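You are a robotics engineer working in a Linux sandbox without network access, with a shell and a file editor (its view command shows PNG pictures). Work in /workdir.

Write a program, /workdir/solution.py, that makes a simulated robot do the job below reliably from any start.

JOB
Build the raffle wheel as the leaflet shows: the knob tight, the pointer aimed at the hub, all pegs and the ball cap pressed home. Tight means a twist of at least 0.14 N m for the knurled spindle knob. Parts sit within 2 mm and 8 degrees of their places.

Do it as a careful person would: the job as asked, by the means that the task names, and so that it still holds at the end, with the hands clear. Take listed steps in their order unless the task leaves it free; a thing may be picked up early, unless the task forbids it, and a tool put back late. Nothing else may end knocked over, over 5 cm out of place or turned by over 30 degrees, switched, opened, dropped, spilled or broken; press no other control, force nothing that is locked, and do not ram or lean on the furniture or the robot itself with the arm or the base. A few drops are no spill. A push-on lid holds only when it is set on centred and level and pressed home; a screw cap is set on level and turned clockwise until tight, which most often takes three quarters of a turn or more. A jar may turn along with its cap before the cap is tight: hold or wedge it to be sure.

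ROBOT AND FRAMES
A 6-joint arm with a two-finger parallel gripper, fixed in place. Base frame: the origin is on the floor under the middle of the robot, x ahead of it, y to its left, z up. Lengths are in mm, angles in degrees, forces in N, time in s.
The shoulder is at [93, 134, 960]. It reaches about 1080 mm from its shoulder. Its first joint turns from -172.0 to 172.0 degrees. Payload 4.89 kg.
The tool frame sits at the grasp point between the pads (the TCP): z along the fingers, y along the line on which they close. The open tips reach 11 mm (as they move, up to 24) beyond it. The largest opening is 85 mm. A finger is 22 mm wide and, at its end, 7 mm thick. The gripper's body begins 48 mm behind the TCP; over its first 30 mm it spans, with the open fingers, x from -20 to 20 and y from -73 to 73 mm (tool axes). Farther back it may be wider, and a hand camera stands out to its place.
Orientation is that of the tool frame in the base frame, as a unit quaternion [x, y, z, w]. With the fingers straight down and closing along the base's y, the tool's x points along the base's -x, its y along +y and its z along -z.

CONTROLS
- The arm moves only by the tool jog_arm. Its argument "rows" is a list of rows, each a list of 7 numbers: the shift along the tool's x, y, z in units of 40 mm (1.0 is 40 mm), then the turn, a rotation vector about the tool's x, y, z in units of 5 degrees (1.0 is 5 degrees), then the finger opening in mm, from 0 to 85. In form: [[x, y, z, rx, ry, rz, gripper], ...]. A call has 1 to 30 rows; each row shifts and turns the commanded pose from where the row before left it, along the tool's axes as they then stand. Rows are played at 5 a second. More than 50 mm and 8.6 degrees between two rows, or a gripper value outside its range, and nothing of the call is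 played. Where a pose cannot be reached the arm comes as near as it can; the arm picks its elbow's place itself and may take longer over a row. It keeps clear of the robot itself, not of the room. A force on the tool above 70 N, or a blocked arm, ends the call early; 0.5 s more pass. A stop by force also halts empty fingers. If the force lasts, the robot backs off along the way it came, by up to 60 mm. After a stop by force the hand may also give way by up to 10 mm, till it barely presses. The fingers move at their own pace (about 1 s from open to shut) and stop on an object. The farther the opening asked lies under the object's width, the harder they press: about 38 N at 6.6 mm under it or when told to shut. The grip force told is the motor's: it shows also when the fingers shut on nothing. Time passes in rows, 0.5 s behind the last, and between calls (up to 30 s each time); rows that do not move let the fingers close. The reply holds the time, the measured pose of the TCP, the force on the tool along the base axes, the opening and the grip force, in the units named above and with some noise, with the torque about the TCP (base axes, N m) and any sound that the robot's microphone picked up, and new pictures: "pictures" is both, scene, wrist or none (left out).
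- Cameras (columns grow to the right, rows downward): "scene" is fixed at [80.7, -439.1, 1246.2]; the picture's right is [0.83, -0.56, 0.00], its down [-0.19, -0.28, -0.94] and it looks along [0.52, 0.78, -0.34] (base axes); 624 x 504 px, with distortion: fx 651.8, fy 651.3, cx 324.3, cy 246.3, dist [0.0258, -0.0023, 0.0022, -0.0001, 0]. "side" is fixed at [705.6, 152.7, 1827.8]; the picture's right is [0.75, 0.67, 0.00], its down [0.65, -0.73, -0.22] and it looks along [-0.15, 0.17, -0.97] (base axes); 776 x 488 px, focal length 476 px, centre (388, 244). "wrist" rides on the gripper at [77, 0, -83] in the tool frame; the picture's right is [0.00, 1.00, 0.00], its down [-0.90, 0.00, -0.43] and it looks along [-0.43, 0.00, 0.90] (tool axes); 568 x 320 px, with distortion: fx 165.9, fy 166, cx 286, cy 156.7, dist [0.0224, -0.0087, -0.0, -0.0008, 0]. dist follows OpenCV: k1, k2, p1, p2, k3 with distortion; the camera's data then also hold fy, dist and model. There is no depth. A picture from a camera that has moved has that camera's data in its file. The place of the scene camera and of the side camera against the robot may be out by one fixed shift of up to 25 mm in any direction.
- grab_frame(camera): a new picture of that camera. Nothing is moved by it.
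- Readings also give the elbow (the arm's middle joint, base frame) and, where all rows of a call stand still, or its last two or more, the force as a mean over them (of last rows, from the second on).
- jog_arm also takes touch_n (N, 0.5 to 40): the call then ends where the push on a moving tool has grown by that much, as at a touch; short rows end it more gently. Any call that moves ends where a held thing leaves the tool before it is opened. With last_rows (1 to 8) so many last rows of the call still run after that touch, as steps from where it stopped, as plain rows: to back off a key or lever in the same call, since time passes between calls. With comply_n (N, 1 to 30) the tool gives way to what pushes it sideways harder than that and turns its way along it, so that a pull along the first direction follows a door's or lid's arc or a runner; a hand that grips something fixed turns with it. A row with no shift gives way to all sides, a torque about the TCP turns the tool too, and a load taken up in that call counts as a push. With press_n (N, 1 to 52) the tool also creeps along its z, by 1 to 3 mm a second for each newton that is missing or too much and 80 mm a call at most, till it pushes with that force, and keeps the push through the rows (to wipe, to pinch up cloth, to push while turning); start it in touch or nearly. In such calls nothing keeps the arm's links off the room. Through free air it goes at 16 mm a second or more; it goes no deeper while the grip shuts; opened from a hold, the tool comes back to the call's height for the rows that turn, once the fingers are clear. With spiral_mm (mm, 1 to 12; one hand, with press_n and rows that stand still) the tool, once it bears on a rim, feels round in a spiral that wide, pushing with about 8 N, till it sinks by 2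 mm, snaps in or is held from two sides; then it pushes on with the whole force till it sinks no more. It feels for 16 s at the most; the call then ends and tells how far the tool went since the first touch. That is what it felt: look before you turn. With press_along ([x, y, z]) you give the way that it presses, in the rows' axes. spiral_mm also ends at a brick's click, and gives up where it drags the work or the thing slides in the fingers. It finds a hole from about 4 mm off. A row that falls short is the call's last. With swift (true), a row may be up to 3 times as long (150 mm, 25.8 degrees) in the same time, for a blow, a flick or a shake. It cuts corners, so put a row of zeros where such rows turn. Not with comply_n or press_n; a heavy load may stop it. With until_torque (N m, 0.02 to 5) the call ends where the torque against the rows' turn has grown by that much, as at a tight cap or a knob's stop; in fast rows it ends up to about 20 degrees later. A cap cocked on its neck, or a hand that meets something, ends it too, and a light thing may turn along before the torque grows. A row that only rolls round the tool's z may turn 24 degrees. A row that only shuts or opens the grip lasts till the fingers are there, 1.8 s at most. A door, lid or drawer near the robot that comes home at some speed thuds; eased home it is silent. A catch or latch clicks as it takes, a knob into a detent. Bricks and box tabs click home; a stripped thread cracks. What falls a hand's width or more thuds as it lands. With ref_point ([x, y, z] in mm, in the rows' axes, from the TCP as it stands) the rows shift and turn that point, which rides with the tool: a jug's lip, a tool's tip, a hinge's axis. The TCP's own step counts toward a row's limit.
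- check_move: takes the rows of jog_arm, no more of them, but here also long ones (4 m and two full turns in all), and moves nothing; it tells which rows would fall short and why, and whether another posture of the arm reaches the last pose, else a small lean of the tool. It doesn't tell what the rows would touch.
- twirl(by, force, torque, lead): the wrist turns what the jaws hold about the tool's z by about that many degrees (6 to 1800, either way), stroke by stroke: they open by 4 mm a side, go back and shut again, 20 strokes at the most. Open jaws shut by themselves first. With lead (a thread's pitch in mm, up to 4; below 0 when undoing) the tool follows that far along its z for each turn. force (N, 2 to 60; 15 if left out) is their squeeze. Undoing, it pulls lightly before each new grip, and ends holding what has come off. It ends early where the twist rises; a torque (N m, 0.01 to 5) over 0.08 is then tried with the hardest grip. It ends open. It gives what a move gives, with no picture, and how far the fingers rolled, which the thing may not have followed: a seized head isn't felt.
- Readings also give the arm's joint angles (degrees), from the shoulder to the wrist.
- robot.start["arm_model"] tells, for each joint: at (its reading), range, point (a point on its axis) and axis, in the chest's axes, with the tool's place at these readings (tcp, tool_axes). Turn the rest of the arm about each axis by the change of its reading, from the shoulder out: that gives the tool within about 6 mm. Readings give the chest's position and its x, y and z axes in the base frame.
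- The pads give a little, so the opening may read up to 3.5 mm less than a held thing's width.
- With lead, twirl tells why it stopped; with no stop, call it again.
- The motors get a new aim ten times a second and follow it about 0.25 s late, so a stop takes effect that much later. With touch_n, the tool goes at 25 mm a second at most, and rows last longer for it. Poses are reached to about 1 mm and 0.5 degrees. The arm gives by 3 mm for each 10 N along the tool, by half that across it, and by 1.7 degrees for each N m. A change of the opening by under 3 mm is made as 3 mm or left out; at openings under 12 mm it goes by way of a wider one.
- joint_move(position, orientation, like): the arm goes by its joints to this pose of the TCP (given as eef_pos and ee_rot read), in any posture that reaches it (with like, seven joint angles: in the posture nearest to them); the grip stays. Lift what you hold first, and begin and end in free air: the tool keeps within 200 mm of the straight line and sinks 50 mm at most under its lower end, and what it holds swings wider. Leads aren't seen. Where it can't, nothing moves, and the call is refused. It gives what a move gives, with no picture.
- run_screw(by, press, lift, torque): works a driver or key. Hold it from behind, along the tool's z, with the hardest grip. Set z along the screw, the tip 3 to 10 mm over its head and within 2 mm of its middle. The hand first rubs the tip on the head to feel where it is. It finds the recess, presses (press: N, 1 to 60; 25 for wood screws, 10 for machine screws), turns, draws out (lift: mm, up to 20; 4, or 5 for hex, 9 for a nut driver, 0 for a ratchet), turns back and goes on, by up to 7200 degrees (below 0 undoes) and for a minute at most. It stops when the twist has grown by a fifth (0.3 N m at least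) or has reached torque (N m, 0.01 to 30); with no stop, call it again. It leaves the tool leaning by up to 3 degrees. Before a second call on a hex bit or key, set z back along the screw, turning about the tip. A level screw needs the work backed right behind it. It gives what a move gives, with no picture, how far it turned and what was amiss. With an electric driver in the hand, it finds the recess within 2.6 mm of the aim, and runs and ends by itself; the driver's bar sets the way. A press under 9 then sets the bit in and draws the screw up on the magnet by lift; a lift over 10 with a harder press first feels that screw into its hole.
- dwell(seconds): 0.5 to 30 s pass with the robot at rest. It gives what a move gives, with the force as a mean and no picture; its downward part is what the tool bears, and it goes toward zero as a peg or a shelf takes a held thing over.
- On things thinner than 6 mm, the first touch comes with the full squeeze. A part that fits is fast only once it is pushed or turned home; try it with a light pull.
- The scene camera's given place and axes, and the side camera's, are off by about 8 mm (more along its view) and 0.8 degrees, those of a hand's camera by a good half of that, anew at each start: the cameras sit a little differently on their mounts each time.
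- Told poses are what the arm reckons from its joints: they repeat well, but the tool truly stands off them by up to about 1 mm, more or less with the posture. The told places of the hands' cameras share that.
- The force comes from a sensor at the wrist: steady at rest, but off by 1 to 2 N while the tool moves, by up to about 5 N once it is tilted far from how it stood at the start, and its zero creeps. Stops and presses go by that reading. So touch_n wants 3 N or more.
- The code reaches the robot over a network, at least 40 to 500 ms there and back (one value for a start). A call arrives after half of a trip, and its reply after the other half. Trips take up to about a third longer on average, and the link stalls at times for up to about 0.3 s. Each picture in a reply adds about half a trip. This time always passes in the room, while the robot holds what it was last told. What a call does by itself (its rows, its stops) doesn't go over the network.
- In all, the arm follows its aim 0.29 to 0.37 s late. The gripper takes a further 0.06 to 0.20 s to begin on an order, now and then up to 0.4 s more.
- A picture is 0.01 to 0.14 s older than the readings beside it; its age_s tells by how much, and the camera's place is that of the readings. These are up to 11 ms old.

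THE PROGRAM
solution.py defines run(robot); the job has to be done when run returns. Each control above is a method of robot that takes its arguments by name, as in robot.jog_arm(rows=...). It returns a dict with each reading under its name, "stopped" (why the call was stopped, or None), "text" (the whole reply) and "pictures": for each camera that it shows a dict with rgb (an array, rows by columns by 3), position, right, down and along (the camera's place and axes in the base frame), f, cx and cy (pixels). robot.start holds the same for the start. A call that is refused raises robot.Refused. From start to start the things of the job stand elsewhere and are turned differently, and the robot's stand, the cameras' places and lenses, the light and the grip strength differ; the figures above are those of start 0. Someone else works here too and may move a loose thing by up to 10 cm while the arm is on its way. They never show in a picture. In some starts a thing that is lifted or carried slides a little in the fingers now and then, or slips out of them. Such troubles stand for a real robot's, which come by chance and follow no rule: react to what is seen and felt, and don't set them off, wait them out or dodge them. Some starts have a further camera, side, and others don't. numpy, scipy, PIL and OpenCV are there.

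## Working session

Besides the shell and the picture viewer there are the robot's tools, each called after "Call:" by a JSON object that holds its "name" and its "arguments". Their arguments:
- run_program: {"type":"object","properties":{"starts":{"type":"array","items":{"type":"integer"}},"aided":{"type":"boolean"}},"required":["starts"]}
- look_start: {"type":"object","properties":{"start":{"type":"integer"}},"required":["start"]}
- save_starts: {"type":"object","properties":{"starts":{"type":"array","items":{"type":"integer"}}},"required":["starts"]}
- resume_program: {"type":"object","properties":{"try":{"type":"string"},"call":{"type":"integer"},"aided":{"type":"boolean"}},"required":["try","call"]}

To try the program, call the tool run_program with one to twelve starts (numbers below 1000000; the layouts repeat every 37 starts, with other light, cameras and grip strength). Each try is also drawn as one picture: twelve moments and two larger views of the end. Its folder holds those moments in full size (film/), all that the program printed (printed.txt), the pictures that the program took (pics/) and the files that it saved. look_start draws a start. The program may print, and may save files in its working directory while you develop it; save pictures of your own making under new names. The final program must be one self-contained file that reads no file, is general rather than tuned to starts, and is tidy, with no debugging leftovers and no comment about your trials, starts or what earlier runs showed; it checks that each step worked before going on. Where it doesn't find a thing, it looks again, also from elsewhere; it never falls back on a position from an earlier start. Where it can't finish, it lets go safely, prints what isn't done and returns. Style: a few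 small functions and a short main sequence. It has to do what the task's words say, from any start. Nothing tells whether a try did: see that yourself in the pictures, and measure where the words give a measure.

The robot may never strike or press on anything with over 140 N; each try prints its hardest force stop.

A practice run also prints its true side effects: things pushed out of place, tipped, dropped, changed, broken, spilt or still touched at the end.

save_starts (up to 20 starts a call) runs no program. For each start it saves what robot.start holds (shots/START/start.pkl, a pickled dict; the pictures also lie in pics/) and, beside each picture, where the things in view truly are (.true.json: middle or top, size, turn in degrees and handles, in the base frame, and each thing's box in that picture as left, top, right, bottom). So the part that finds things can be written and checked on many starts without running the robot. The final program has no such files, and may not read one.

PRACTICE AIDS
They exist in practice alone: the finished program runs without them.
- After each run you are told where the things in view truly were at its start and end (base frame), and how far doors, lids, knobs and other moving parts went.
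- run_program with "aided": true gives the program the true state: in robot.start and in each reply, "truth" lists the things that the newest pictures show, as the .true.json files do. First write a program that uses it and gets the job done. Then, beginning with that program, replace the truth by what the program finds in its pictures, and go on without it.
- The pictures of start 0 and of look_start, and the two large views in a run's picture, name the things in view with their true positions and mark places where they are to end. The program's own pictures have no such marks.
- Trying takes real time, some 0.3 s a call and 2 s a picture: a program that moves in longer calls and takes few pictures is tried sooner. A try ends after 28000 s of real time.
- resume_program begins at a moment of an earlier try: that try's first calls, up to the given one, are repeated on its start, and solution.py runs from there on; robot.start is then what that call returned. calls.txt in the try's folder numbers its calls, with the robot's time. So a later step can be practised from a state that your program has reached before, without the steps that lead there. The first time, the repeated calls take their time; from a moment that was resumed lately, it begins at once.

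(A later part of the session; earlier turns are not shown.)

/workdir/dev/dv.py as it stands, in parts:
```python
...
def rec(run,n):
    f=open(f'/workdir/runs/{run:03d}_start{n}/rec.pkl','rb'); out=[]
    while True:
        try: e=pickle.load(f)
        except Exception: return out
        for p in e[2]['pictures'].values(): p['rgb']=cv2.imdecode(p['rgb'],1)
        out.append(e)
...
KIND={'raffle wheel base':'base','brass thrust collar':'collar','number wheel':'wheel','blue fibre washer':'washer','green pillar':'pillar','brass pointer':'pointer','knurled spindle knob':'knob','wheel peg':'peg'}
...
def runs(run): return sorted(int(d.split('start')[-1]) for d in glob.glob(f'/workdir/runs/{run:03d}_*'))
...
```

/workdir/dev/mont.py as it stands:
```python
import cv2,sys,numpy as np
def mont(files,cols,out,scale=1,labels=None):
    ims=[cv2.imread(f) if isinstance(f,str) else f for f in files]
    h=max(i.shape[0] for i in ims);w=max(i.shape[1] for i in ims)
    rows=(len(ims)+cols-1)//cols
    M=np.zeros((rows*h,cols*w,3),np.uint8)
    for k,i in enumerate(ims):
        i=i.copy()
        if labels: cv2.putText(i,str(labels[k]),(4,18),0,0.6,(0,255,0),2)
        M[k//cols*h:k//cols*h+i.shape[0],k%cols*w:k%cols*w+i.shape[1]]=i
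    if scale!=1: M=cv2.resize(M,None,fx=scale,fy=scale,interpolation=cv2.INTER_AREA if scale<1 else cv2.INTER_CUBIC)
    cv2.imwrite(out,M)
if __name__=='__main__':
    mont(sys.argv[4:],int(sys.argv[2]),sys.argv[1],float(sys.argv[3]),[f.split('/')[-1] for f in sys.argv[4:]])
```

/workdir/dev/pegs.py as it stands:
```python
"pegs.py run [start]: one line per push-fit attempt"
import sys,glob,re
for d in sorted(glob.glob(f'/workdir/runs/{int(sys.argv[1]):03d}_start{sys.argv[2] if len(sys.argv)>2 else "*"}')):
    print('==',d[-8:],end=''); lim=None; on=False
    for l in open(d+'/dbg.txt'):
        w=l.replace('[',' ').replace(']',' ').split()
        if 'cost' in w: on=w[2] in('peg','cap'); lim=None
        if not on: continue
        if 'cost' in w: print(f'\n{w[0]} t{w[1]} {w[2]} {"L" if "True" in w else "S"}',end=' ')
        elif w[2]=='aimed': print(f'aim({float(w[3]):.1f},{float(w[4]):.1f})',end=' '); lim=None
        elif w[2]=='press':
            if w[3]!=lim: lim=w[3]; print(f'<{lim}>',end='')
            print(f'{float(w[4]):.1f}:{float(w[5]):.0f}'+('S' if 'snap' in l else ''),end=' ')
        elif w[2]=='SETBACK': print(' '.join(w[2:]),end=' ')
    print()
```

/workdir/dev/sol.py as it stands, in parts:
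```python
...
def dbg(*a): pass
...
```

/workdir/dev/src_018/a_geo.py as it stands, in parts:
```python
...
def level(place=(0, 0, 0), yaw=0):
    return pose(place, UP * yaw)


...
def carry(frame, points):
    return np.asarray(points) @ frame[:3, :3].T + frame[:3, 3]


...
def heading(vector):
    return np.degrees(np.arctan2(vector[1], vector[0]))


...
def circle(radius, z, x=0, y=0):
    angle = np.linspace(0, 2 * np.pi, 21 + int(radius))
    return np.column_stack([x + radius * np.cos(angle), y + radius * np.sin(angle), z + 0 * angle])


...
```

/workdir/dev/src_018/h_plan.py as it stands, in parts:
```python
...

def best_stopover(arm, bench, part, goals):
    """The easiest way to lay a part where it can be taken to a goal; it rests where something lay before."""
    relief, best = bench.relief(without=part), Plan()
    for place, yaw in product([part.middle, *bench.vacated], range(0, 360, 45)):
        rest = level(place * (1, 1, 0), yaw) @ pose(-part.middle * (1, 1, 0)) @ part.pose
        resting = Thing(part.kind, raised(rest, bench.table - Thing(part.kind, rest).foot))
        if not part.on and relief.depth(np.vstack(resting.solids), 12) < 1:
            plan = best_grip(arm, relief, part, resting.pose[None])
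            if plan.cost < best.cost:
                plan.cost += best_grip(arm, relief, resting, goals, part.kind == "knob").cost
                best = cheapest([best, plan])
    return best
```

View /tmp/a.png

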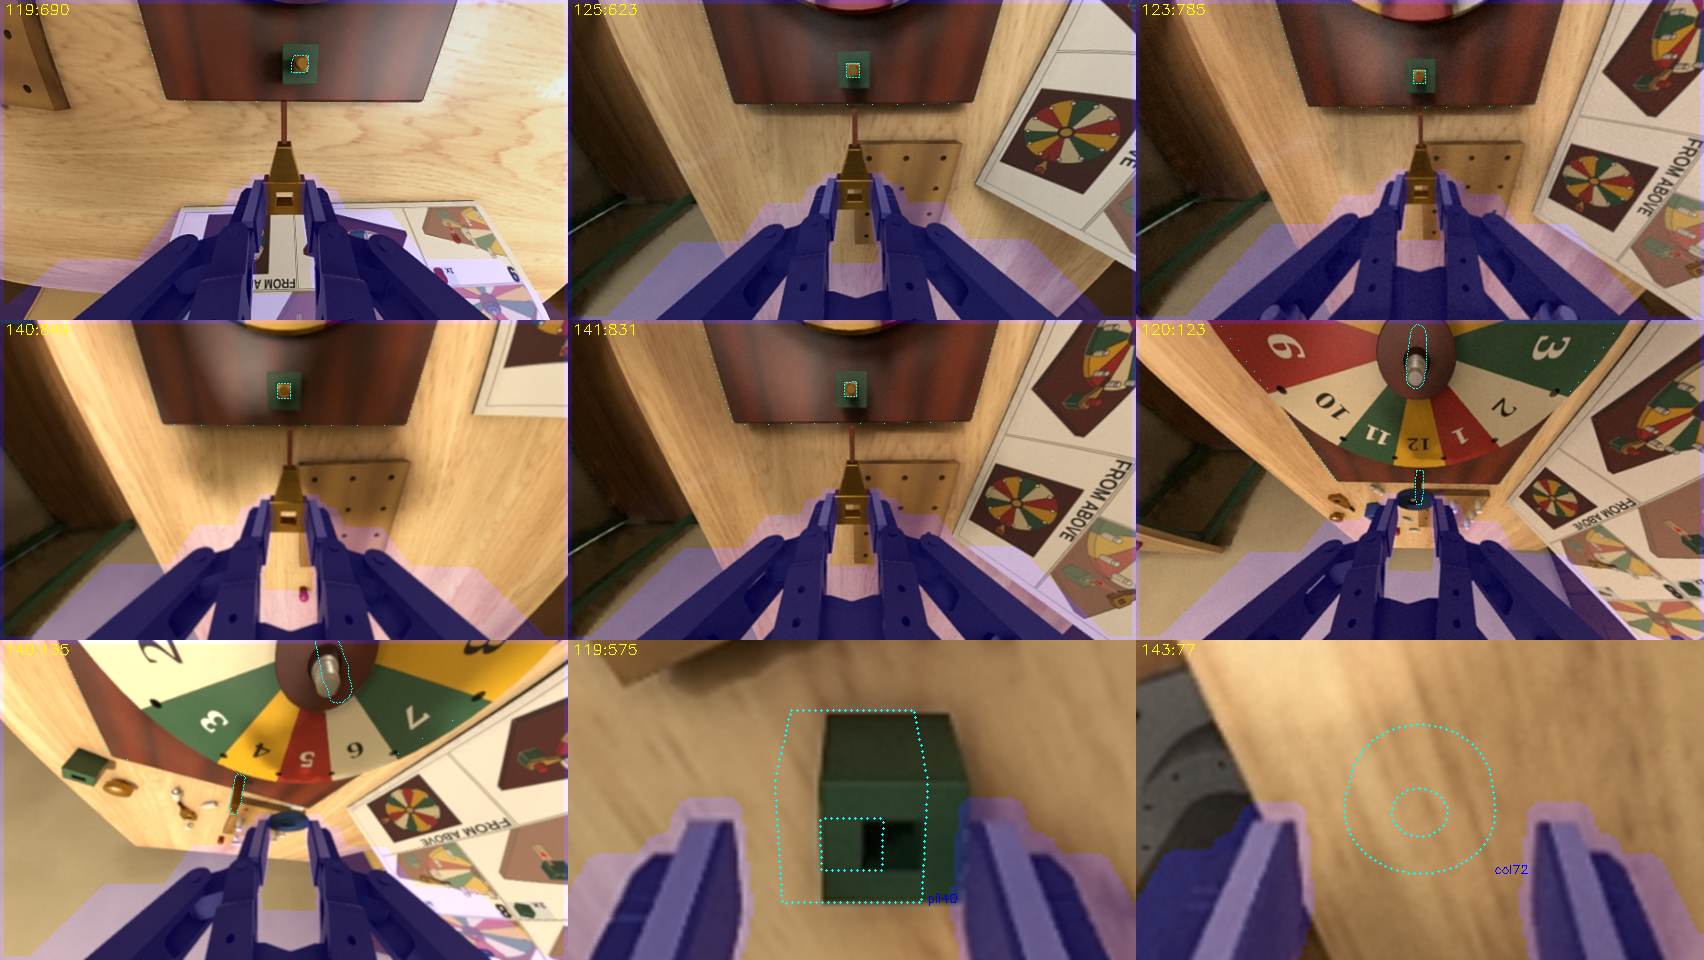

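```bash
cd /workdir && grep -n "pillar\|^\[[0-9]* [0-9]*\] \(cal\|fingers\)" runs/018_start119/dbg.txt | cut -c1-200; cat > /tmp/t.py <<'EOF'
import sys; sys.path.insert(0,'/workdir/dev')
from dv import *
for n in runs(18):
    L=rec(18,n)
    for i,e in enumerate(L):
        s=e[2].get('stopped'); h=e[2].get('heard')
        if (s and 'as much as' not in s and 'twist' not in s) or 'out of reach' in e[2].get('text','') or (h and 'snap' not in str(h)): print(n,i,e[0],e[3][-5:],str(s)[:150],h,e[2].get('eef_pos'))
EOF
python /tmp/t.py; sed -n '/^\[123 /,/^\[330 /p' runs/018_start120/dbg.txt | grep -v "slide\|aimed" | cut -c1-150
```

```text
2:[18 19] fingers 0.63 [0.63 2.92 9.46]
6:[34 46] cal [ 0.28  1.03 14.89  0.11  0.19 -0.18 -0.08  0.01 -0.03  0.04] 750.7 [0.96, 0.91, 0.94, 0.95, 0.93, 0.92, 0.97, 0.94]
15:[73 101] pillar 1 [0.4  0.34 0.29]
380:[571 943] pillar [817.66 467.34 765.7 ] False cost 68.09
381:[573 947]   refresh pillar 0.41 [-0.22  0.59 -0.  ] [-0.   0.  -2.1]
382:[575 949]   refresh pillar 0.39 [ 0.27 -0.29 -0.36] [-0.   -0.    0.51]
383:[575 949] SETBACK the pillar is not where it was
386:[599 978] threaded pillar 0.25 -0.13 [ 0.28  0.2  -0.96]
393:[615 996] pillar 1 [0.37 0.3  0.25]
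398:[615 996] pillar [817.32 467.3  765.7 ] False cost 54.89
399:[617 1011]   refresh pillar 0.05 [-2.46  1.91 -0.  ] [ 0.   0.  -3.8]
400:[617 1011] SETBACK the pillar is not where it was
403:[641 1041] threaded pillar 0.24 -0.14 [-0.01  0.07 -0.62]
410:[657 1062] pillar 1 [0.84 0.29 0.2 ]
415:[657 1062] pillar [900.23 462.39 765.7 ] False cost 100.0
416:[659 1078]   refresh pillar 0.96 [-0.54 -0.25 -0.  ] [-0.    0.   -0.01]
417:[661 1080]   refresh pillar 0.95 [ 0.11 -0.22 -0.2 ] [-0.    0.    0.06]
449:[732 1178] pillar 0 []
475:[787 1264] pillar 0 []
501:[842 1347] pillar 0 []
527:[897 1433] pillar 0 []
119 101 jog_arm ['slides_on', 'lower', 'glide', 'follow', 'play'] stopped in row 27: the force on the tool passed its limit at 99 N (the readings are from after the stop); the commanded pose is now the measured one None [390.7, 346.0, 795.3]
119 102 jog_arm ['advance', 'build_in', 'let_go', 'fingers', 'play'] stopped in row 1: the force on the tool passed its limit at 80 N (the readings are from after the stop); the commanded pose is now the measured one None [390.8, 346.2, 793.9]
141 167 jog_arm ['advance', 'put_down', 'travel', 'follow', 'play'] stopped in row 23: the held thing left the tool; the commanded pose is now the measured one None [552.1, 468.8, 790.9]
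143 189 jog_arm ['feel_home', 'line_up', 'travel', 'follow', 'play'] stopped in row 4: the held thing left the tool; the commanded pose is now the measured one None [378.9, -274.4, 861.8]
[123 223]   in hand 0.61 0.74 0.83 [-0.77  0.    0.04] 2.63
[123 223]   refresh base 0.39 [-18.42  -1.59  -0.  ] [0.   0.   0.21]
[123 223] SETBACK the base is not where it was
[143 251] base [0.73]
[149 265] base [0.57]
[149 265] threaded washer 0.35 -0.0 [ 1.2  -0.02 25.81]
[149 265] wheel [0.78]
[149 265] rack [0.72]
[165 287] standing rack [-0.2  -0.16 -0.12 -0.12 -0.08 -0.06  0.75  0.82  0.84  0.84  0.84  0.9 ]
[165 287] standing wheel [0.12 0.12 0.15 0.17 0.18 0.18 0.2  0.22 0.23 0.28 0.32 0.35]
[165 287] collar 0 []
[165 287] pointer 1 [0.85 0.38 0.37]
[165 287] pillar 1 [0.89 0.28 0.28]
[165 287] knob 1 [0.87 0.5  0.47]
[165 287] washer 1 [0.59 0.21 0.2 ]
[165 287] cap 1 [0.88 0.28]
[165 287] peg 6 [0.77 0.74 0.73 0.69 0.69 0.66 0.53 0.5 ]
[165 287] washer [939.46 484.76 752.8 ] False cost 111.23
[167 314]   refresh washer 0.56 [ 1.09  0.01 -0.  ] [-0.  0.  0.]
[169 316]   refresh washer 0.63 [ 0.77  0.28 -0.57] [ 0.  0. -0.]
[171 321]   touched -0.25 -0.57
[171 321]   refresh washer 0.66 [ 0.34  0.04 -0.  ] [ 0.  0. -0.]
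[172 322]   grip 29.6 [0.4, 0.2, 4.4] [-0.7  -0.85 -0.85]
[174 324]   in hand 0.47 0.83 0.66 [-0.47  0.    0.06] 2.8
[176 329]   in hand 0.42 0.69 0.61 [-0.48  0.    0.1 ] 2.56
[176 329]   refresh base 0.68 [-4.48 -2.69 -0.  ] [-0.   -0.    1.42]
[176 329]   pin 0.28 [ 1.69  1.72 -0.  ]
[179 332]   in hand 0.54 0.74 0.46 [-0.44  0.    0.14] 1.78
[183 338]    try 0 0 False [ 0.29  0.24 16.46] [0.4, 0.4, 3.8]
[185 339]   in hand 0.55 0.75 0.45 [-0.48  0.    0.16] 1.6
[187 342]   in hand 0.45 0.73 0.58 [-0.48  0.    0.08] 2.36
[187 342]   refresh base 0.65 [ 1.17 -0.2  -0.  ] [-0.   0.   0.1]
[187 342]   pin 0.35 [ 0.07  1.77 -0.  ]
[190 345]   in hand 0.51 0.72 0.46 [-0.44  0.    0.07] 1.6
[194 351]    try 0.6 0 False [ 0.06  0.17 16.59] [-0.6, 0.6, 2.3]
[196 352]   in hand 0.56 0.72 0.4 [-0.39  0.    0.06] 1.35
[198 355]   in hand 0.46 0.69 0.54 [-0.49  0.    0.12] 2.09
[198 355]   refresh base 0.64 [-3.78 -1.64 -0.  ] [-0.    0.   -0.06]
[198 355]   pin 0.42 [-0.55  1.76 -0.  ]
[201 358]   in hand 0.61 0.73 0.42 [-0.44  0.    0.12] 1.49
[205 364]    try 0.6 180 False [ 0.45  0.75 16.5 ] [-0.5, -0.5, 2.5]
[207 365]   in hand 0.63 0.74 0.35 [-0.41  0.    0.17] 1.19
[209 368]   in hand 0.45 0.72 0.53 [-0.46  0.    0.17] 2.2
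[209 368]   refresh base 0.67 [ 5.59 -2.39 -0.  ] [-0.   -0.    0.26]
[209 368]   pin 0.28 [ 1.35  2.17 -0.  ]
[212 371]   in hand 0.53 0.75 0.44 [-0.42  0.    0.09] 1.58
[216 377]    try 0.6 60 False [-0.39  0.1  16.58] [-0.5, -0.2, 2.6]
[218 378]   in hand 0.59 0.74 0.41 [-0.47  0.    0.16] 1.3
[220 382]   in hand 0.44 0.7 0.54 [-0.47  0.    0.1 ] 2.15
[220 382]   refresh base 0.69 [-2.77 -0.44 -0.  ] [-0.   -0.    0.13]
[220 382]   pin 0.26 [-1.84  2.18 -0.  ]
[223 385]   in hand 0.58 0.75 0.41 [-0.4   0.    0.06] 1.35
[227 391]    try 0.6 240 False [-0.45 -0.14 16.58] [-0.4, 0.0, 3.3]
[229 392]   in hand 0.57 0.72 0.41 [-0.44  0.    0.1 ] 1.22
[231 395]   in hand 0.44 0.71 0.59 [-0.52  0.    0.05] 2.17
[231 395]   refresh base 0.68 [ 0.01  0.57 -0.  ] [-0.    0.   -0.32]
[231 395]   pin 0.34 [-2.14  1.72 -0.  ]
[234 398]   in hand 0.57 0.74 0.47 [-0.46  0.    0.06] 1.54
[238 404]    try 0.6 120 False [ 0.04  0.02 16.38] [-0.3, 0.1, 3.8]
[240 405]   in hand 0.55 0.72 0.45 [-0.47  0.    0.1 ] 1.32
[242 408]   in hand 0.47 0.7 0.53 [-0.49  0.    0.13] 2.04
[242 408]   refresh base 0.71 [2.82 0.7  0.  ] [-0.    0.   -0.16]
[242 408]   pin 0.38 [-1.15  1.36  0.  ]
[245 412]   in hand 0.56 0.75 0.49 [-0.5   0.    0.08] 1.47
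[249 417]    try 0.6 300 False [ 0.4   0.   16.38] [-1.2, 0.1, 3.4]
[250 419] SETBACK the washer did not go home
[270 447] base [0.72]
[276 460] base [0.56]
[276 460] threaded washer 0.37 0.01 [ 1.18  0.29 27.2 ]
[276 460] wheel [0.77]
[276 460] rack [0.75]
[292 481] standing rack [-0.16 -0.13 -0.13 -0.12 -0.09 -0.07  0.81  0.82  0.83  0.84  0.85  0.88]
[292 481] standing wheel [0.09 0.13 0.15 0.15 0.16 0.18 0.2  0.23 0.26 0.26 0.29 0.34]
[292 481] collar 0 []
[292 481] pointer 1 [0.8  0.34 0.29]
[292 481] pillar 1 [0.89 0.25 0.23]
[292 481] knob 1 [0.87 0.49 0.42]
[292 481] washer 1 [0.59]
[292 481] cap 1 [0.89 0.31]
[292 481] peg 6 [0.77 0.76 0.71 0.7  0.65 0.64 0.51 0.45]
[292 481] washer [939.88 485.13 752.8 ] False cost 106.14
[294 509]   refresh washer 0.88 [ 0.99 -0.37 -0.  ] [-0.  0.  0.]
[296 511]   refresh washer 0.91 [ 0.   -0.22 -0.22] [-0.  0.  0.]
[298 516]   touched -0.48 -0.22
[298 516]   refresh washer 0.93 [-0.06 -0.05 -0.  ] [-0.  0. -0.]
[299 518]   grip 29.6 [-1.2, 0.6, 3.4] [ 0.55 -0.2  -1.07]
[301 520]   in hand 0.87 0.95 0.2 [-0.84  0.    1.21] -0.84
[303 525]   in hand 0.92 0.98 0.24 [-0.4  0.   0.8] -0.39
[303 525]   refresh base 0.75 [ 1.3  -1.08 -0.  ] [-0.   -0.   -0.21]
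[303 525]   pin 0.83 [-1.19  1.41 -0.  ]
[306 528]   in hand 0.77 0.84 0.33 [-0.08  0.    0.53] -0.6
[310 535]    try 0 0 True [-0.53  0.08  0.08] [-0.4, -0.8, 4.1]
[313 538]   confirm 0.9 0.65 0.65 [-0.61  0.27  0.  ] -3.41
[313 538] knob [777.74 293.7  760.3 ] False cost 8.38
[315 542]   refresh knob 0.83 [-0.85 -0.15 -0.  ] [-0.  0.  0.]
[317 544]   refresh knob 0.81 [ 0.22  0.17 -0.15] [0. 0. 0.]
[320 549]   grip 29.6 [-0.4, -0.4, 0.4] [-0.01  0.08  0.41]
[322 551]   in hand 0.75 0.78 0.24 [-0.41  0.    0.36] 1.24
[324 555]   in hand 0.73 0.72 0.09 [-0.08 -0.    0.05] 0.51
[324 555]   refresh base 0.66 [ 1.88 -0.88 -0.  ] [-0.   -0.    0.21]
[324 555]   pin 0.76 [-2.    1.06 -0.  ]
[327 559]   in hand 0.71 0.72 0.09 [-0.09 -0.    0.2 ] 0.48
```

```bash
cd /workdir && sed -n '/^\[73 101\] collar \[/,/^\[12[0-9] /p' runs/018_start119/dbg.txt | cut -c1-150; cat > dev/calls.py <<'EOF'
"calls.py run start first last [kind]"
import sys; sys.path.insert(0,'/workdir/dev')
from dv import *
run_,n,a,b=map(int,sys.argv[1:5]); L=rec(run_,n)
for i in range(a,b+1):
    e=L[i]; r=e[2]; k={x:y for x,y in e[1].items() if x!='rows'}
    tr=[(t['centre'],t['tilt'],t['yaw']) for t in r.get('truth',[]) if len(sys.argv)>5 and KIND.get(t['name'],'cap') in sys.argv[5].split(',') and ('peg' not in t['name'] or norm(np.array(t['centre'])-L[i if 'eef_pos' in r else i-1][2]['eef_pos'])<110)]
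    print(i,e[3][-4:-1] if e[0]=='jog_arm' else e[0],len(e[1].get('rows',())),k if e[0]!='grab_frame' else '',*[r[x] for x in('eef_pos','force','ft_torque','width','heard') if x in r],(r.get('stopped') or '')[:60],*tr)
EOF
python dev/calls.py 18 119 96 106 wheel,collar,base
```

```text
[73 101] collar [802.17 397.04 755.7 ] False cost 13.72
[75 131]   refresh collar 0.86 [-0.16  0.23 -0.  ] [ 0.  0. -0.]
[77 132]   refresh collar 0.85 [ 0.51 -0.14 -0.38] [ 0.  0. -0.]
[79 137]   touched 0.18 -0.38
[79 137]   refresh collar 0.84 [-0.04  0.01 -0.  ] [ 0.  0. -0.]
[80 138]   grip 30.7 [-0.2, -0.3, 3.2] [ 0.59  0.32 -1.04]
[82 139]   in hand 0.71 0.87 0.5 [-0.94  0.    0.72] 1.11
[84 143]   in hand 0.73 0.86 0.45 [-0.84  0.    0.69] 1.17
[84 143]   refresh base 0.69 [-0.08  0.95 -0.  ] [-0.   -0.   -0.21]
[84 143]   pin 0.71 [ 0.68 -0.88 -0.  ]
[87 146]   in hand 0.67 0.82 0.54 [-0.83  0.    0.5 ] 0.72
[89 148]    aimed [-0.38 -0.32 64.25]
[90 150]    slide 5 46.35 [-0.5, 0.0, -0.5]
[91 152]    slide 9 45.95 [-0.5, -0.3, -0.5]
[91 152]    try 0 0 False [ 0.29 -0.25 45.95] [-0.5, -0.3, -0.5]
[93 153]   in hand 0.66 0.86 0.61 [-0.91  0.    0.53] 0.82
[95 156]   in hand 0.64 0.83 0.66 [-0.58  0.    0.16] 2.55
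[95 156]   refresh base 0.68 [-0.8   1.05 -0.  ] [ 0.   -0.    0.03]
[95 156]   pin 0.77 [ 0.62 -1.16 -0.  ]
[98 158]   in hand 0.68 0.84 0.57 [-0.95  0.    0.64] 0.34
[100 160]    aimed [-0.16  0.04 63.35]
[101 167]    slide 5 0.96 [-0.3, -0.3, -0.2]
[101 167]    try 0.6 0 True [-0.3  -0.72  0.96] [-0.3, -0.3, -0.2]
[104 169]   confirm 0.43 0.63 0.63 [3.13 0.52 0.  ] -10.99
[104 169] wheel [ 81.75 385.61 766.7 ] False cost 14.34
[106 173]   refresh wheel 0.96 [-0.16  0.41  0.  ] [0.   0.   0.02]
[108 175]   refresh wheel 0.93 [-0.05 -0.17  0.4 ] [-0.    0.    0.02]
[111 181]   grip 40.0 [0.1, 0.7, 0.1] [-0.42  0.15 -1.15]
[113 183]   in hand 0.75 0.77 0.19 [-0.04 -0.    0.15] 0.1
[115 187]   in hand 0.78 0.78 0.19 [ 0.01 -0.    0.1 ] 0.11
[115 187]   refresh base 0.79 [-2.09 -1.22  0.  ] [0.   0.   0.14]
[115 187]   pin 0.59 [-0.11  0.16 -0.  ]
[118 190]   in hand 0.77 0.78 0.17 [-0.01 -0.    0.11] 0.11
[120 192]    aimed [-0.34  0.56 53.51]
96 ['line_up', 'travel', 'follow'] 2 {} [391.5, 346.4, 867.8] [0.5, 0.0, -1.0] [-0.01, 0.08, 0.0] 30.7  ([388.0, 371.0, 790.0], 0, 98.0) ([391.0, 346.0, 849.0], 0, -156.0) ([82.0, 386.0, 766.0], 0, -95.0)
97 ['line_up', 'travel', 'follow'] 3 {'touch_n': 10} [392.4, 347.2, 862.3] [-0.1, 0.1, -0.5] [-0.02, -0.01, -0.01] 30.7  ([388.0, 371.0, 790.0], 0, 98.0) ([392.0, 347.0, 844.0], 0, -156.0) ([82.0, 386.0, 766.0], 0, -95.0)
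98 grab_frame 0   ([388.0, 371.0, 790.0], 0, 98.0) ([392.0, 347.0, 844.0], 0, -156.0) ([82.0, 386.0, 766.0], 0, -95.0)
99 ['feel_home', 'glide', 'follow'] 2 {} [390.7, 346.9, 858.9] [0.3, 0.2, -0.2] [-0.04, 0.06, 0.0] 30.7  ([388.0, 371.0, 790.0], 0, 98.0) ([391.0, 347.0, 840.0], 0, -156.0) ([82.0, 386.0, 766.0], 0, -95.0)
100 ['feel_home', 'glide', 'follow'] 1 {} [390.9, 346.8, 857.7] [0.2, 0.2, -0.4] [-0.03, 0.06, -0.02] 30.7  ([388.0, 371.0, 790.0], 0, 98.0) ([391.0, 347.0, 839.0], 0, -156.0) ([82.0, 386.0, 766.0], 0, -95.0)
101 ['lower', 'glide', 'follow'] 27 {'touch_n': 5} [390.7, 346.0, 795.3] [-0.3, -0.3, -0.2] [0.02, -0.01, -0.04] 30.7 stopped in row 27: the force on the tool passed its limit at ([387.0, 371.0, 790.0], 0, 98.0) ([391.0, 346.0, 777.0], 0, -157.0) ([82.0, 386.0, 766.0], 0, -95.0)
102 ['build_in', 'let_go', 'fingers'] 1 {} [390.8, 346.2, 793.9] [-0.1, 0.3, -0.2] [-0.04, 0.0, -0.01] 40.3 stopped in row 1: the force on the tool passed its limit at  ([386.0, 370.0, 790.0], 0, 98.0) ([390.0, 346.0, 776.0], 0, -157.0) ([82.0, 386.0, 766.0], 0, -95.0)
103 ['let_go', 'shift', 'follow'] 4 {} [390.7, 346.1, 832.6] [0.1, 0.0, -0.6] [-0.02, 0.03, -0.02] 44.3  ([386.0, 370.0, 790.0], 0, 98.0) ([390.0, 346.0, 776.0], 0, -157.0) ([82.0, 386.0, 766.0], 0, -95.0)
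104 grab_frame 0   ([386.0, 370.0, 790.0], 0, 98.0) ([390.0, 346.0, 776.0], 0, -157.0) ([82.0, 386.0, 766.0], 0, -95.0)
105 ['reach_for', 'travel', 'follow'] 14 {} [81.9, 385.8, 856.5] [-0.2, 0.4, 0.1] [-0.06, -0.02, 0.0] 52.4  ([386.0, 370.0, 790.0], 0, 98.0) ([390.0, 346.0, 776.0], 0, -157.0) ([82.0, 386.0, 766.0], 0, -95.0)
106 grab_frame 0   ([386.0, 370.0, 790.0], 0, 98.0) ([390.0, 346.0, 776.0], 0, -157.0) ([82.0, 386.0, 766.0], 0, -95.0)
```

```bash
cd /workdir && cat > dev/ins.py <<'EOF'
"ins.py run: per insertion: kind, lean at the seat, tries, fingertip press"
import sys,re; sys.path.insert(0,'/workdir/dev')
from dv import *
run_=int(sys.argv[1])
for n in runs(run_):
    L=rec(run_,n); out=[]; cur=None
    for l in open(f'/workdir/runs/{run_:03d}_start{n}/dbg.txt'):
        w=l.replace('[',' ').replace(']',' ').split()
        if len(w)<3: continue
        if 'cost' in w: cur=[w[2][:3]+('L' if 'True' in w else ''),None,0,'',w[0]]; out.append(cur)
        elif w[2]=='stopover' and w[3]!='inf': cur[3]+='~'
        elif w[2]=='try':
            cur[2]+=1; T=Rotation.from_quat(L[int(w[0])][2]['ee_rot']).as_matrix(); cur[1]=round(-np.degrees(np.arcsin(T[2,0]))/5)*5
        elif w[2]=='press' and w[3]=='48' and 'P' not in cur[3]: cur[3]+='P'
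        elif w[2]=='SLID': cur[3]+='s'
        elif w[2]=='SETBACK' and cur: cur[3]+='!'
    print(n,' '.join(f"{k}{'' if l is None else l}{'x%d'%t if t>1 else ''}{f}{'@'+i if t>2 or '!' in f else ''}" for k,l,t,f,i in out if t or f))
EOF
python dev/ins.py 18; grep -h "try.*True" runs/018_*/dbg.txt | wc -l; for k in collar wheel washer knob pillar pointer; do echo -n "$k: "; cat runs/018_*/dbg.txt | tr -d '[]' | awk -v k=$k '/cost/{on=($3==k)} on&&$3=="try"&&$6=="True"{printf "%s ",$9}'; echo; done
```

```text
118 col0 whe0 was0 kno0 pegL-60 pegL~ pegL-60x2P pegL~ pegL-60 pegL-45P peg-30 peg-30P peg-30 peg-30 peg-30P peg-30 peg-30 pegL!@538 pegL~!@578 pegL~ pegL-60 pil0 poi0 cap-15
119 col0x2 whe0 was0x4@124 kno0 pegL~ pegL~ pegL35 pegL-60x2 pegL-60 peg-30 peg-30 peg-30 peg-30 peg-30 peg-30 peg-30x2 peg-30 peg-30 pil!@571 pil!@615 pil-15 poi!@679 poi!@734 poi!@789 poi!@844 poi!@899
120 col0 whe0 was!@112 was30x7!@165 was-30 kno0 pegL~ pegL~ pegL-60x4@360 pegL~ pegL60 pegL-60 pegL-45 pegL-45x4@527 pegL-45 peg-30x3@628 peg-30 peg-30 peg-30 peg-30x4@761 peg-30 pil0 poi0 cap-15
121 col-5x3s@73 whe0 was15x2 kno0 pegL~ pegL-60 pegL-60P!@229 pegL~ pegL-60x7!@324 pegL!@476 pegL-60x2P pegL-60 pegL~ pegL-45x7!@617 peg-30 peg-30 peg-30x3@815 peg-30x3@871 peg-30x3@928 peg-30 peg-30!@1012 pegL!@1079 pegL!@1119
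122 col0 whe0 was0x2 kno0 pegL~ pegL-60 pegL-60x2 pegL~ pegL-45 pegL-45 peg-30x3@317 peg-30 peg-30x6@399 peg-30x3@495 peg-30 peg-30 peg-30x3@603 peg-30 pil-15 poi0 cap-15
123 col0 whe0 was-15 kno0 pegL~ pegL~ pegL~ pegL~ pegL~ pegL-60 pegL-60x7@246 pegL-60 pegL-60x3P@383 pegL-60 pegL-45P pegL-45x2 peg-30 peg-30x3@587 peg-30 peg-30x3@669 peg-30 pil0 poi!@774 poi!@829 poi0 cap-45
124 col0 whe0 was0 kno0 pegL~!@156 pegL~ pegL~ pegL~ pegL-60 pegL-45 pegL-45 peg-30x5@322 peg-30x3@407 pegL~!@461 pegL~ pegL-60 peg-30 peg-30x2 peg-30 peg-30 peg-30x6@669 peg-30 pil0 poi0 cap-15
125 col0 whe0 was15 kno0 pegL-60 pegL~ pegL~ pegL-60P pegL60P pegL-60x4@287 pegL-45 peg-30x2 peg-30 peg-30 peg-30 peg-30 peg-30 peg-30 pil0 poi!@612 poi!@667 poi!@722 poi!@777 poi!@832 poi!@887 poi!@942
140 col0 whe0 was35s!@113 was-30 kno0 pegL60x3@219 pegL~ pegL~ pegL-60P!@296 pegL-45 pegL-45P pegL~!@437 pegL~ pegL-60x2 pegL-60x2 peg-30 peg-30 peg-30x3@629 peg-30x2 peg-30x3@730 peg-30 pil0 poi!@838 poi!@893 poi!@948 poi!@1003
141 col0 whe0 was0 kno0 pegL~!@158 pegL~ pegL~!@220 pegL-60 pegL-60x2 pegL-60 pegL60 peg-30x3@394 peg-30x5@449 peg-30P peg-30x3@577 peg-30 peg-30 peg-30x3@690 peg-30x3@744 pil0 poi!@820 poi!@875 poi!@930 poi!@985 poi0 cap-15
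143 col!@73 col0 whe0 was0 kno!@179 kno!@229 kno0x7s!@277 kno0x7s!@404 kno0x7!@531 kno5x7ss!@658
146 col-15 whe0 was0 kno0 pegL-60x2 pegL-60x2 pegL-60x3@239 pegL~ pegL~ pegL-60 pegL-60x2 peg-30x4@388 peg-30x3@459 peg-30 peg-30x2 peg-30 peg-30x3@613 peg-30 pil0 poi0 cap-15x2
202
collar: -0.83 0.96 -0.45 0.91 -0. 0.17 1.1 -0.31 -0.4 -0.49 -0.15 -0.03 
wheel: 0.9 1.42 0.87 0.93 0.86 1.03 0.89 0.91 0.99 1.27 0.47 0.81 
washer: -0.71 -0.05 0.08 0.22 0.01 1.54 -0.36 -0.32 -0.26 -0.1 -0.18 -0.08 
knob: 8.47 8.14 8.27 8.69 7.81 8.3 8.66 8.42 7.82 8.95 8.28 
pillar: 0.4 -0.08 -0.06 -0.05 0.23 0.4 -0.04 0.61 0.3 0.05 
pointer: -0.94 -0.19 0.27 -0.29 -0.22 0.21 -0.06 
```

```bash
cd /workdir && cat > dev/hits.py <<'EOF'
"hits.py run: where the peg was aimed (hand frame: right = heading) on hits and misses"
import sys,re; sys.path.insert(0,'/workdir/dev')
from dv import *
run_=int(sys.argv[1]); ims=[]
for n in runs(run_):
    L=rec(run_,n); im=np.full((300,300,3),255,np.uint8); cv2.circle(im,(150,150),60,(180,180,180)); cv2.putText(im,str(n),(4,14),0,.5,(0,0,0)); cv2.drawMarker(im,(150,150),(0,0,0))
    for l in open(f'/workdir/runs/{run_:03d}_start{n}/dbg.txt'):
        w=l.replace('[',' ').replace(']',' ').split()
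        if len(w)<3: continue
        if 'cost' in w: kind=w[2]; ly='True' in w
        elif w[2]=='aimed': aim=np.array([float(w[3]),float(w[4]),0])
        elif w[2]=='try' and kind=='peg':
            T=Rotation.from_quat(L[int(w[0])][2]['ee_rot']).as_matrix(); h=heading(T[:,1])-90
            p=carry(level(yaw=-h),aim)+carry(level(yaw=180+float(w[4])),(float(w[3]),0,0))
            c=(int(150+60*p[0]),int(150-60*p[1])); col=(0,160,0) if w[5]=='True' else (0,0,255)
            cv2.drawMarker(im,c,col,cv2.MARKER_TRIANGLE_UP if T[2,0]>0 else cv2.MARKER_SQUARE,9,2) if ly else cv2.circle(im,c,4,col,-1)
    ims.append(im)
mont(ims,6,'/tmp/a.png',.9)
EOF
python dev/hits.py 18
```

```text
(no output)
```

View /tmp/a.png

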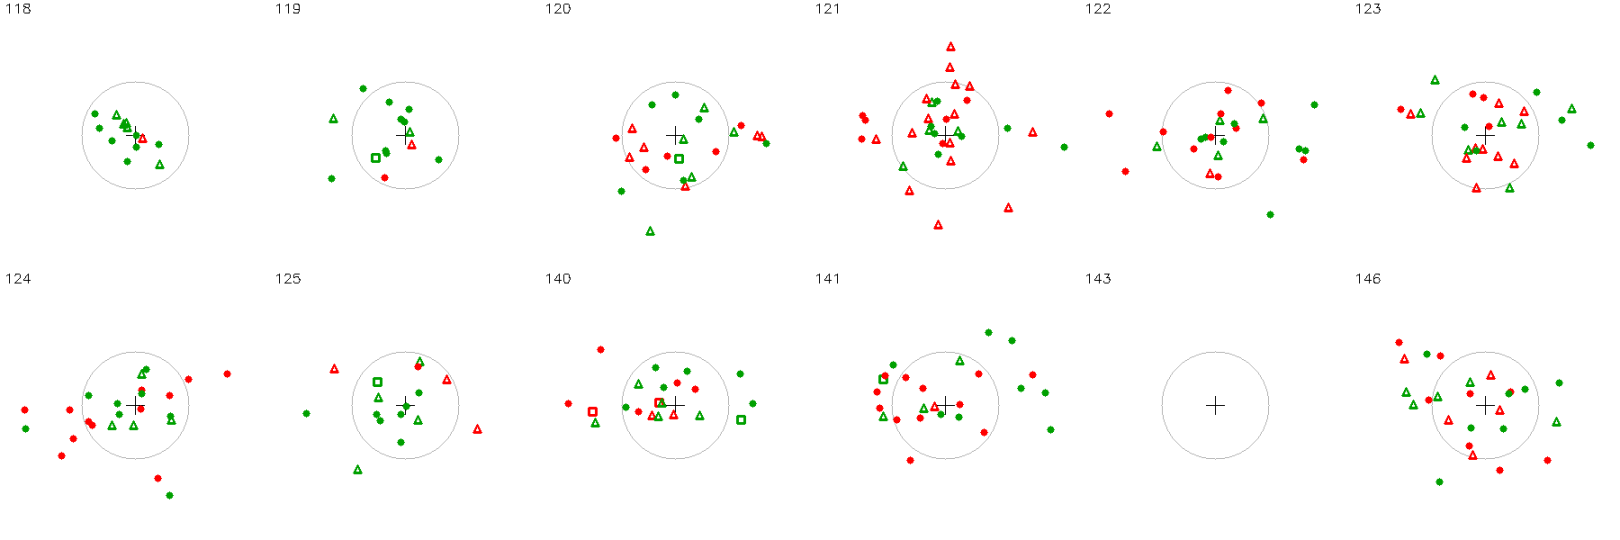

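```bash
cd /workdir && python dev/pegs.py 18 121 | cut -c1-700 | sed -n 2,13p; python dev/pegs.py 18 140 | grep "^296"; python dev/calls.py 18 121 243 262 peg | cut -c1-200;  python dev/calls.py 18 140 310 324 peg | cut -c1-200
```

```text
189 t460 peg L 
201 t491 peg L aim(0.1,-0.7) <8>5.6:1 4.0:3 3.4:6 2.0:4 1.0:5 0.7:6 -0.1:7 -0.8:9 <22>-4.2:-2S 
229 t530 peg L aim(-0.1,0.3) <8>5.2:2 3.5:3 3.4:8 3.4:12 <22>2.1:3 -0.4:3 -3.3:3 -5.9:3 <48>6.7:1 4.3:2 3.9:7 3.5:12 3.3:17 2.9:23 2.8:27 2.3:34 2.1:40 2.0:44 2.0:46 1.9:49 SETBACK the peg did not snap home 
312 t639 peg L 
324 t693 peg L aim(-0.1,0.2) <8>5.3:2 4.0:2 3.6:6 3.5:8 aim(0.1,0.1) <8>4.6:1 3.4:3 3.1:5 2.9:8 3.0:10 aim(-0.4,0.0) <8>4.9:0 3.8:3 3.5:7 3.3:10 aim(0.1,-0.0) <8>5.4:0 3.8:3 3.6:5 3.3:7 3.0:10 aim(0.2,0.1) <8>5.7:0 4.3:4 4.2:5 4.0:8 3.8:10 aim(0.4,-0.7) <8>5.0:0 4.0:3 3.8:7 3.8:8 3.6:10 aim(-0.7,-0.1) <8>4.7:1 4.2:5 4.0:8 3.8:10 SETBACK the peg did not go home 
476 t882 peg L SETBACK the peg is not where it was 
520 t957 peg L aim(-0.2,-0.3) <8>5.0:0 3.9:4 3.8:5 3.4:9 aim(-0.3,0.6) <8>4.7:0 3.1:2 2.7:5 1.6:6 1.1:7 1.0:8 0.6:9 <22>-1.3:4 -2.0:6 -3.8:9 -6.2:10 <48>6.7:0 4.5:0 1.7:1 0.5:3 0.2:6 -0.4:13 -1.2:16 -1.7:19 -5.8:16S 
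577 t1053 peg L aim(-0.1,0.2) <8>5.3:2 3.5:2 2.2:3 1.8:4 0.8:6 -0.1:7 -0.5:8 <22>-2.0:5 -5.4:-0S 
605 t1092 peg L 
617 t1127 peg L aim(-0.0,0.8) <8>5.5:0 4.2:4 3.8:8 aim(0.6,-0.2) <8>4.9:-0 3.8:4 3.5:8 aim(-0.5,1.3) <8>4.7:1 3.0:2 2.8:6 2.8:9 aim(0.2,-0.8) <8>5.0:0 4.1:3 3.6:8 aim(-0.2,0.8) <8>4.8:0 3.6:3 3.4:6 3.2:9 aim(0.4,-0.5) <8>4.4:1 3.9:4 3.7:9 aim(-0.0,-0.8) <8>5.0:0 3.7:5 3.6:7 3.4:9 SETBACK the peg did not go home 
761 t1302 peg S aim(0.2,0.3) <8>4.5:1 3.9:3 3.0:4 2.6:6 2.2:9 <22>0.5:3 0.0:7 -4.1:3S 
788 t1356 peg S aim(-0.1,-0.6) <8>6.0:2 4.7:3 4.2:6 3.9:7 3.7:9 <22>-0.0:-0 -1.3:-2 -4.0:1S 
296 t650 peg L aim(-0.4,0.7) <8>4.2:0 2.4:1 1.1:4 0.9:7 1.0:11 <22>-1.4:3 -3.9:3 -6.2:3 <48>5.8:-0 4.0:-0 1.5:-0 -1.5:0 -3.3:-0 -6.3:-1 -8.3:-1 SETBACK the peg did not snap home 
243 ['line_up', 'travel', 'follow'] 10 {'touch_n': 10} [342.0, 370.8, 837.1] [-0.1, 2.4, -2.2] [0.03, 0.05, 0.17] 12.1  ([331.0, 388.0, 820.0], 1, -61.0)
244 grab_frame 0   ([331.0, 388.0, 820.0], 1, -61.0)
245 ['feel_home', 'glide', 'follow'] 2 {} [341.4, 371.4, 834.2] [-0.6, 2.0, -1.9] [0.02, -0.01, 0.09] 12.1  ([331.0, 389.0, 817.0], 1, -61.0)
246 ['feel_home', 'glide', 'follow'] 1 {} [341.3, 371.4, 832.2] [-0.4, 2.7, -1.9] [-0.02, -0.01, 0.14] 12.1  ([331.0, 389.0, 815.0], 1, -61.0)
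247 ['sinks_in', 'glide', 'follow'] 3 {} [340.9, 370.6, 827.5] [-0.5, 2.6, -2.3] [0.02, 0.03, 0.11] 12.1  ([330.0, 388.0, 810.0], 1, -61.0)
248 ['press', 'shift', 'follow'] 1 {} [340.8, 370.9, 825.4] [-0.3, 3.3, -0.4] [0.04, 0.03, 0.13] 12.1  ([330.0, 388.0, 808.0], 1, -61.0)
249 ['press', 'shift', 'follow'] 1 {} [341.3, 370.9, 823.8] [0.2, 3.6, 0.6] [0.04, 0.07, 0.19] 12.1  ([330.0, 388.0, 807.0], 1, -61.0)
250 ['press', 'shift', 'follow'] 1 {} [341.6, 370.8, 823.6] [-0.5, 2.8, 5.2] [0.11, 0.13, 0.23] 12.1  ([331.0, 388.0, 807.0], 1, -61.0)
251 ['press', 'shift', 'follow'] 1 {} [341.7, 370.8, 823.6] [-1.0, 2.4, 9.4] [0.15, 0.16, 0.24] 12.1  ([331.0, 388.0, 806.0], 1, -61.0)
252 ['press', 'shift', 'follow'] 1 {} [342.1, 370.9, 822.3] [-0.6, 2.4, 12.1] [0.18, 0.2, 0.22] 12.1  ([331.0, 388.0, 806.0], 1, -61.0)
253 ['press', 'shift', 'follow'] 1 {} [341.4, 370.8, 819.8] [-0.1, 3.0, 12.3] [0.2, 0.16, 0.16] 12.1  ([331.0, 388.0, 806.0], 0, -61.0)
254 ['press', 'shift', 'follow'] 1 {} [341.9, 370.8, 816.9] [-0.3, 3.6, 12.6] [0.16, 0.17, 0.14] 12.1  ([331.0, 388.0, 806.0], 1, -61.0)
255 ['press', 'shift', 'follow'] 1 {} [342.1, 370.5, 814.3] [0.6, 3.6, 12.0] [0.22, 0.17, 0.14] 12.1  ([332.0, 388.0, 806.0], 0, -61.0)
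256 ['build_in', 'let_go', 'fingers'] 1 {} [341.9, 370.4, 814.6] [-0.3, 2.6, -2.1] [-0.03, 0.02, 0.15] 16.7  ([332.0, 390.0, 809.0], 5, -61.0)
257 ['let_go', 'shift', 'follow'] 4 {} [341.5, 371.0, 848.5] [-0.9, 2.6, -3.5] [0.13, 0.09, 0.09] 16.7  ([332.0, 390.0, 809.0], 5, -61.0)
258 ['press_home', 'travel', 'follow'] 16 {} [330.2, 388.1, 858.9] [-0.5, 0.0, -0.9] [0.02, -0.07, -0.02] 0.0  ([332.0, 390.0, 809.0], 5, -61.0)
259 ['press_home', 'travel', 'follow'] 3 {'touch_n': 10} [330.1, 389.4, 851.9] [0.5, 0.6, -0.3] [-0.05, 0.06, 0.02] 0.0  ([332.0, 390.0, 809.0], 5, -61.0)
260 ['press', 'shift', 'follow'] 1 {} [330.1, 389.7, 849.9] [0.2, 0.3, 0.4] [-0.03, 0.02, 0.0] 0.0  ([332.0, 390.0, 809.0], 5, -61.0)
261 ['press', 'shift', 'follow'] 1 {} [330.1, 389.4, 847.5] [-0.1, 0.2, 1.8] [-0.01, -0.01, 0.01] 0.0  ([332.0, 389.0, 807.0], 5, -61.0)
262 ['press', 'shift', 'follow'] 1 {} [330.3, 389.5, 847.1] [-0.6, 0.3, 6.8] [-0.08, 0.0, 0.04] 0.0  ([332.0, 390.0, 806.0], 6, -61.0)
310 grab_frame 0   ([448.0, 337.0, 821.0], 1, -33.0)
311 ['feel_home', 'glide', 'follow'] 2 {} [464.9, 327.0, 832.8] [1.2, -0.4, 2.0] [-0.08, -0.13, 0.1] 11.9  ([448.0, 338.0, 819.0], 1, -33.0)
312 ['feel_home', 'glide', 'follow'] 2 {} [463.9, 327.6, 831.0] [1.6, 0.0, 2.2] [-0.11, -0.14, 0.15] 11.9  ([447.0, 338.0, 817.0], 1, -33.0)
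313 ['sinks_in', 'glide', 'follow'] 3 {} [464.5, 326.2, 826.7] [0.9, -0.1, 2.5] [-0.14, -0.22, 0.11] 11.9  ([448.0, 337.0, 812.0], 1, -33.0)
314 ['press', 'shift', 'follow'] 1 {} [464.4, 326.2, 824.1] [0.8, 0.2, 2.6] [-0.16, -0.21, 0.12] 11.9  ([448.0, 337.0, 810.0], 1, -33.0)
315 ['press', 'shift', 'follow'] 1 {} [464.5, 326.3, 822.3] [0.9, 0.8, 3.8] [-0.16, -0.19, 0.15] 11.9  ([448.0, 337.0, 808.0], 1, -33.0)
316 ['press', 'shift', 'follow'] 1 {} [464.9, 326.5, 821.0] [1.4, 1.3, 6.1] [-0.11, -0.11, 0.18] 11.9  ([448.0, 337.0, 807.0], 1, -33.0)
317 ['press', 'shift', 'follow'] 1 {} [465.1, 326.5, 820.8] [0.7, 0.6, 9.7] [-0.08, -0.05, 0.18] 11.9  ([448.0, 337.0, 807.0], 1, -33.0)
318 ['press', 'shift', 'follow'] 1 {} [465.4, 326.2, 820.9] [0.9, 0.4, 13.3] [-0.07, -0.02, 0.18] 11.9  ([449.0, 337.0, 806.0], 1, -33.0)
319 ['press', 'shift', 'follow'] 1 {} [465.3, 326.2, 818.5] [0.3, 0.3, 16.6] [-0.01, 0.02, 0.16] 11.9  ([449.0, 337.0, 806.0], 0, -33.0)
320 ['press', 'shift', 'follow'] 1 {} [465.0, 326.4, 816.0] [1.5, 0.3, 15.9] [0.05, 0.11, 0.19] 11.9  ([449.0, 337.0, 806.0], 2, -33.0)
321 ['press', 'shift', 'follow'] 1 {} [465.1, 326.5, 813.7] [0.9, 0.5, 16.7] [0.05, 0.06, 0.13] 11.9  ([449.0, 337.0, 806.0], 3, -33.0)
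322 ['build_in', 'let_go', 'fingers'] 1 {} [465.2, 326.4, 814.1] [1.6, -0.2, 2.2] [-0.09, -0.12, 0.14] 16.7  ([436.0, 349.0, 799.0], 90, 45.0)
323 ['let_go', 'shift', 'follow'] 4 {} [464.2, 326.3, 848.5] [1.7, -1.2, 1.8] [-0.02, -0.09, 0.01] 16.7  ([436.0, 349.0, 799.0], 90, 45.0)
324 ['press_home', 'travel', 'follow'] 11 {} [447.2, 337.3, 857.7] [0.6, -0.3, 1.3] [0.04, 0.09, 0.01] 0.0  ([436.0, 349.0, 799.0], 90, 45.0)
```

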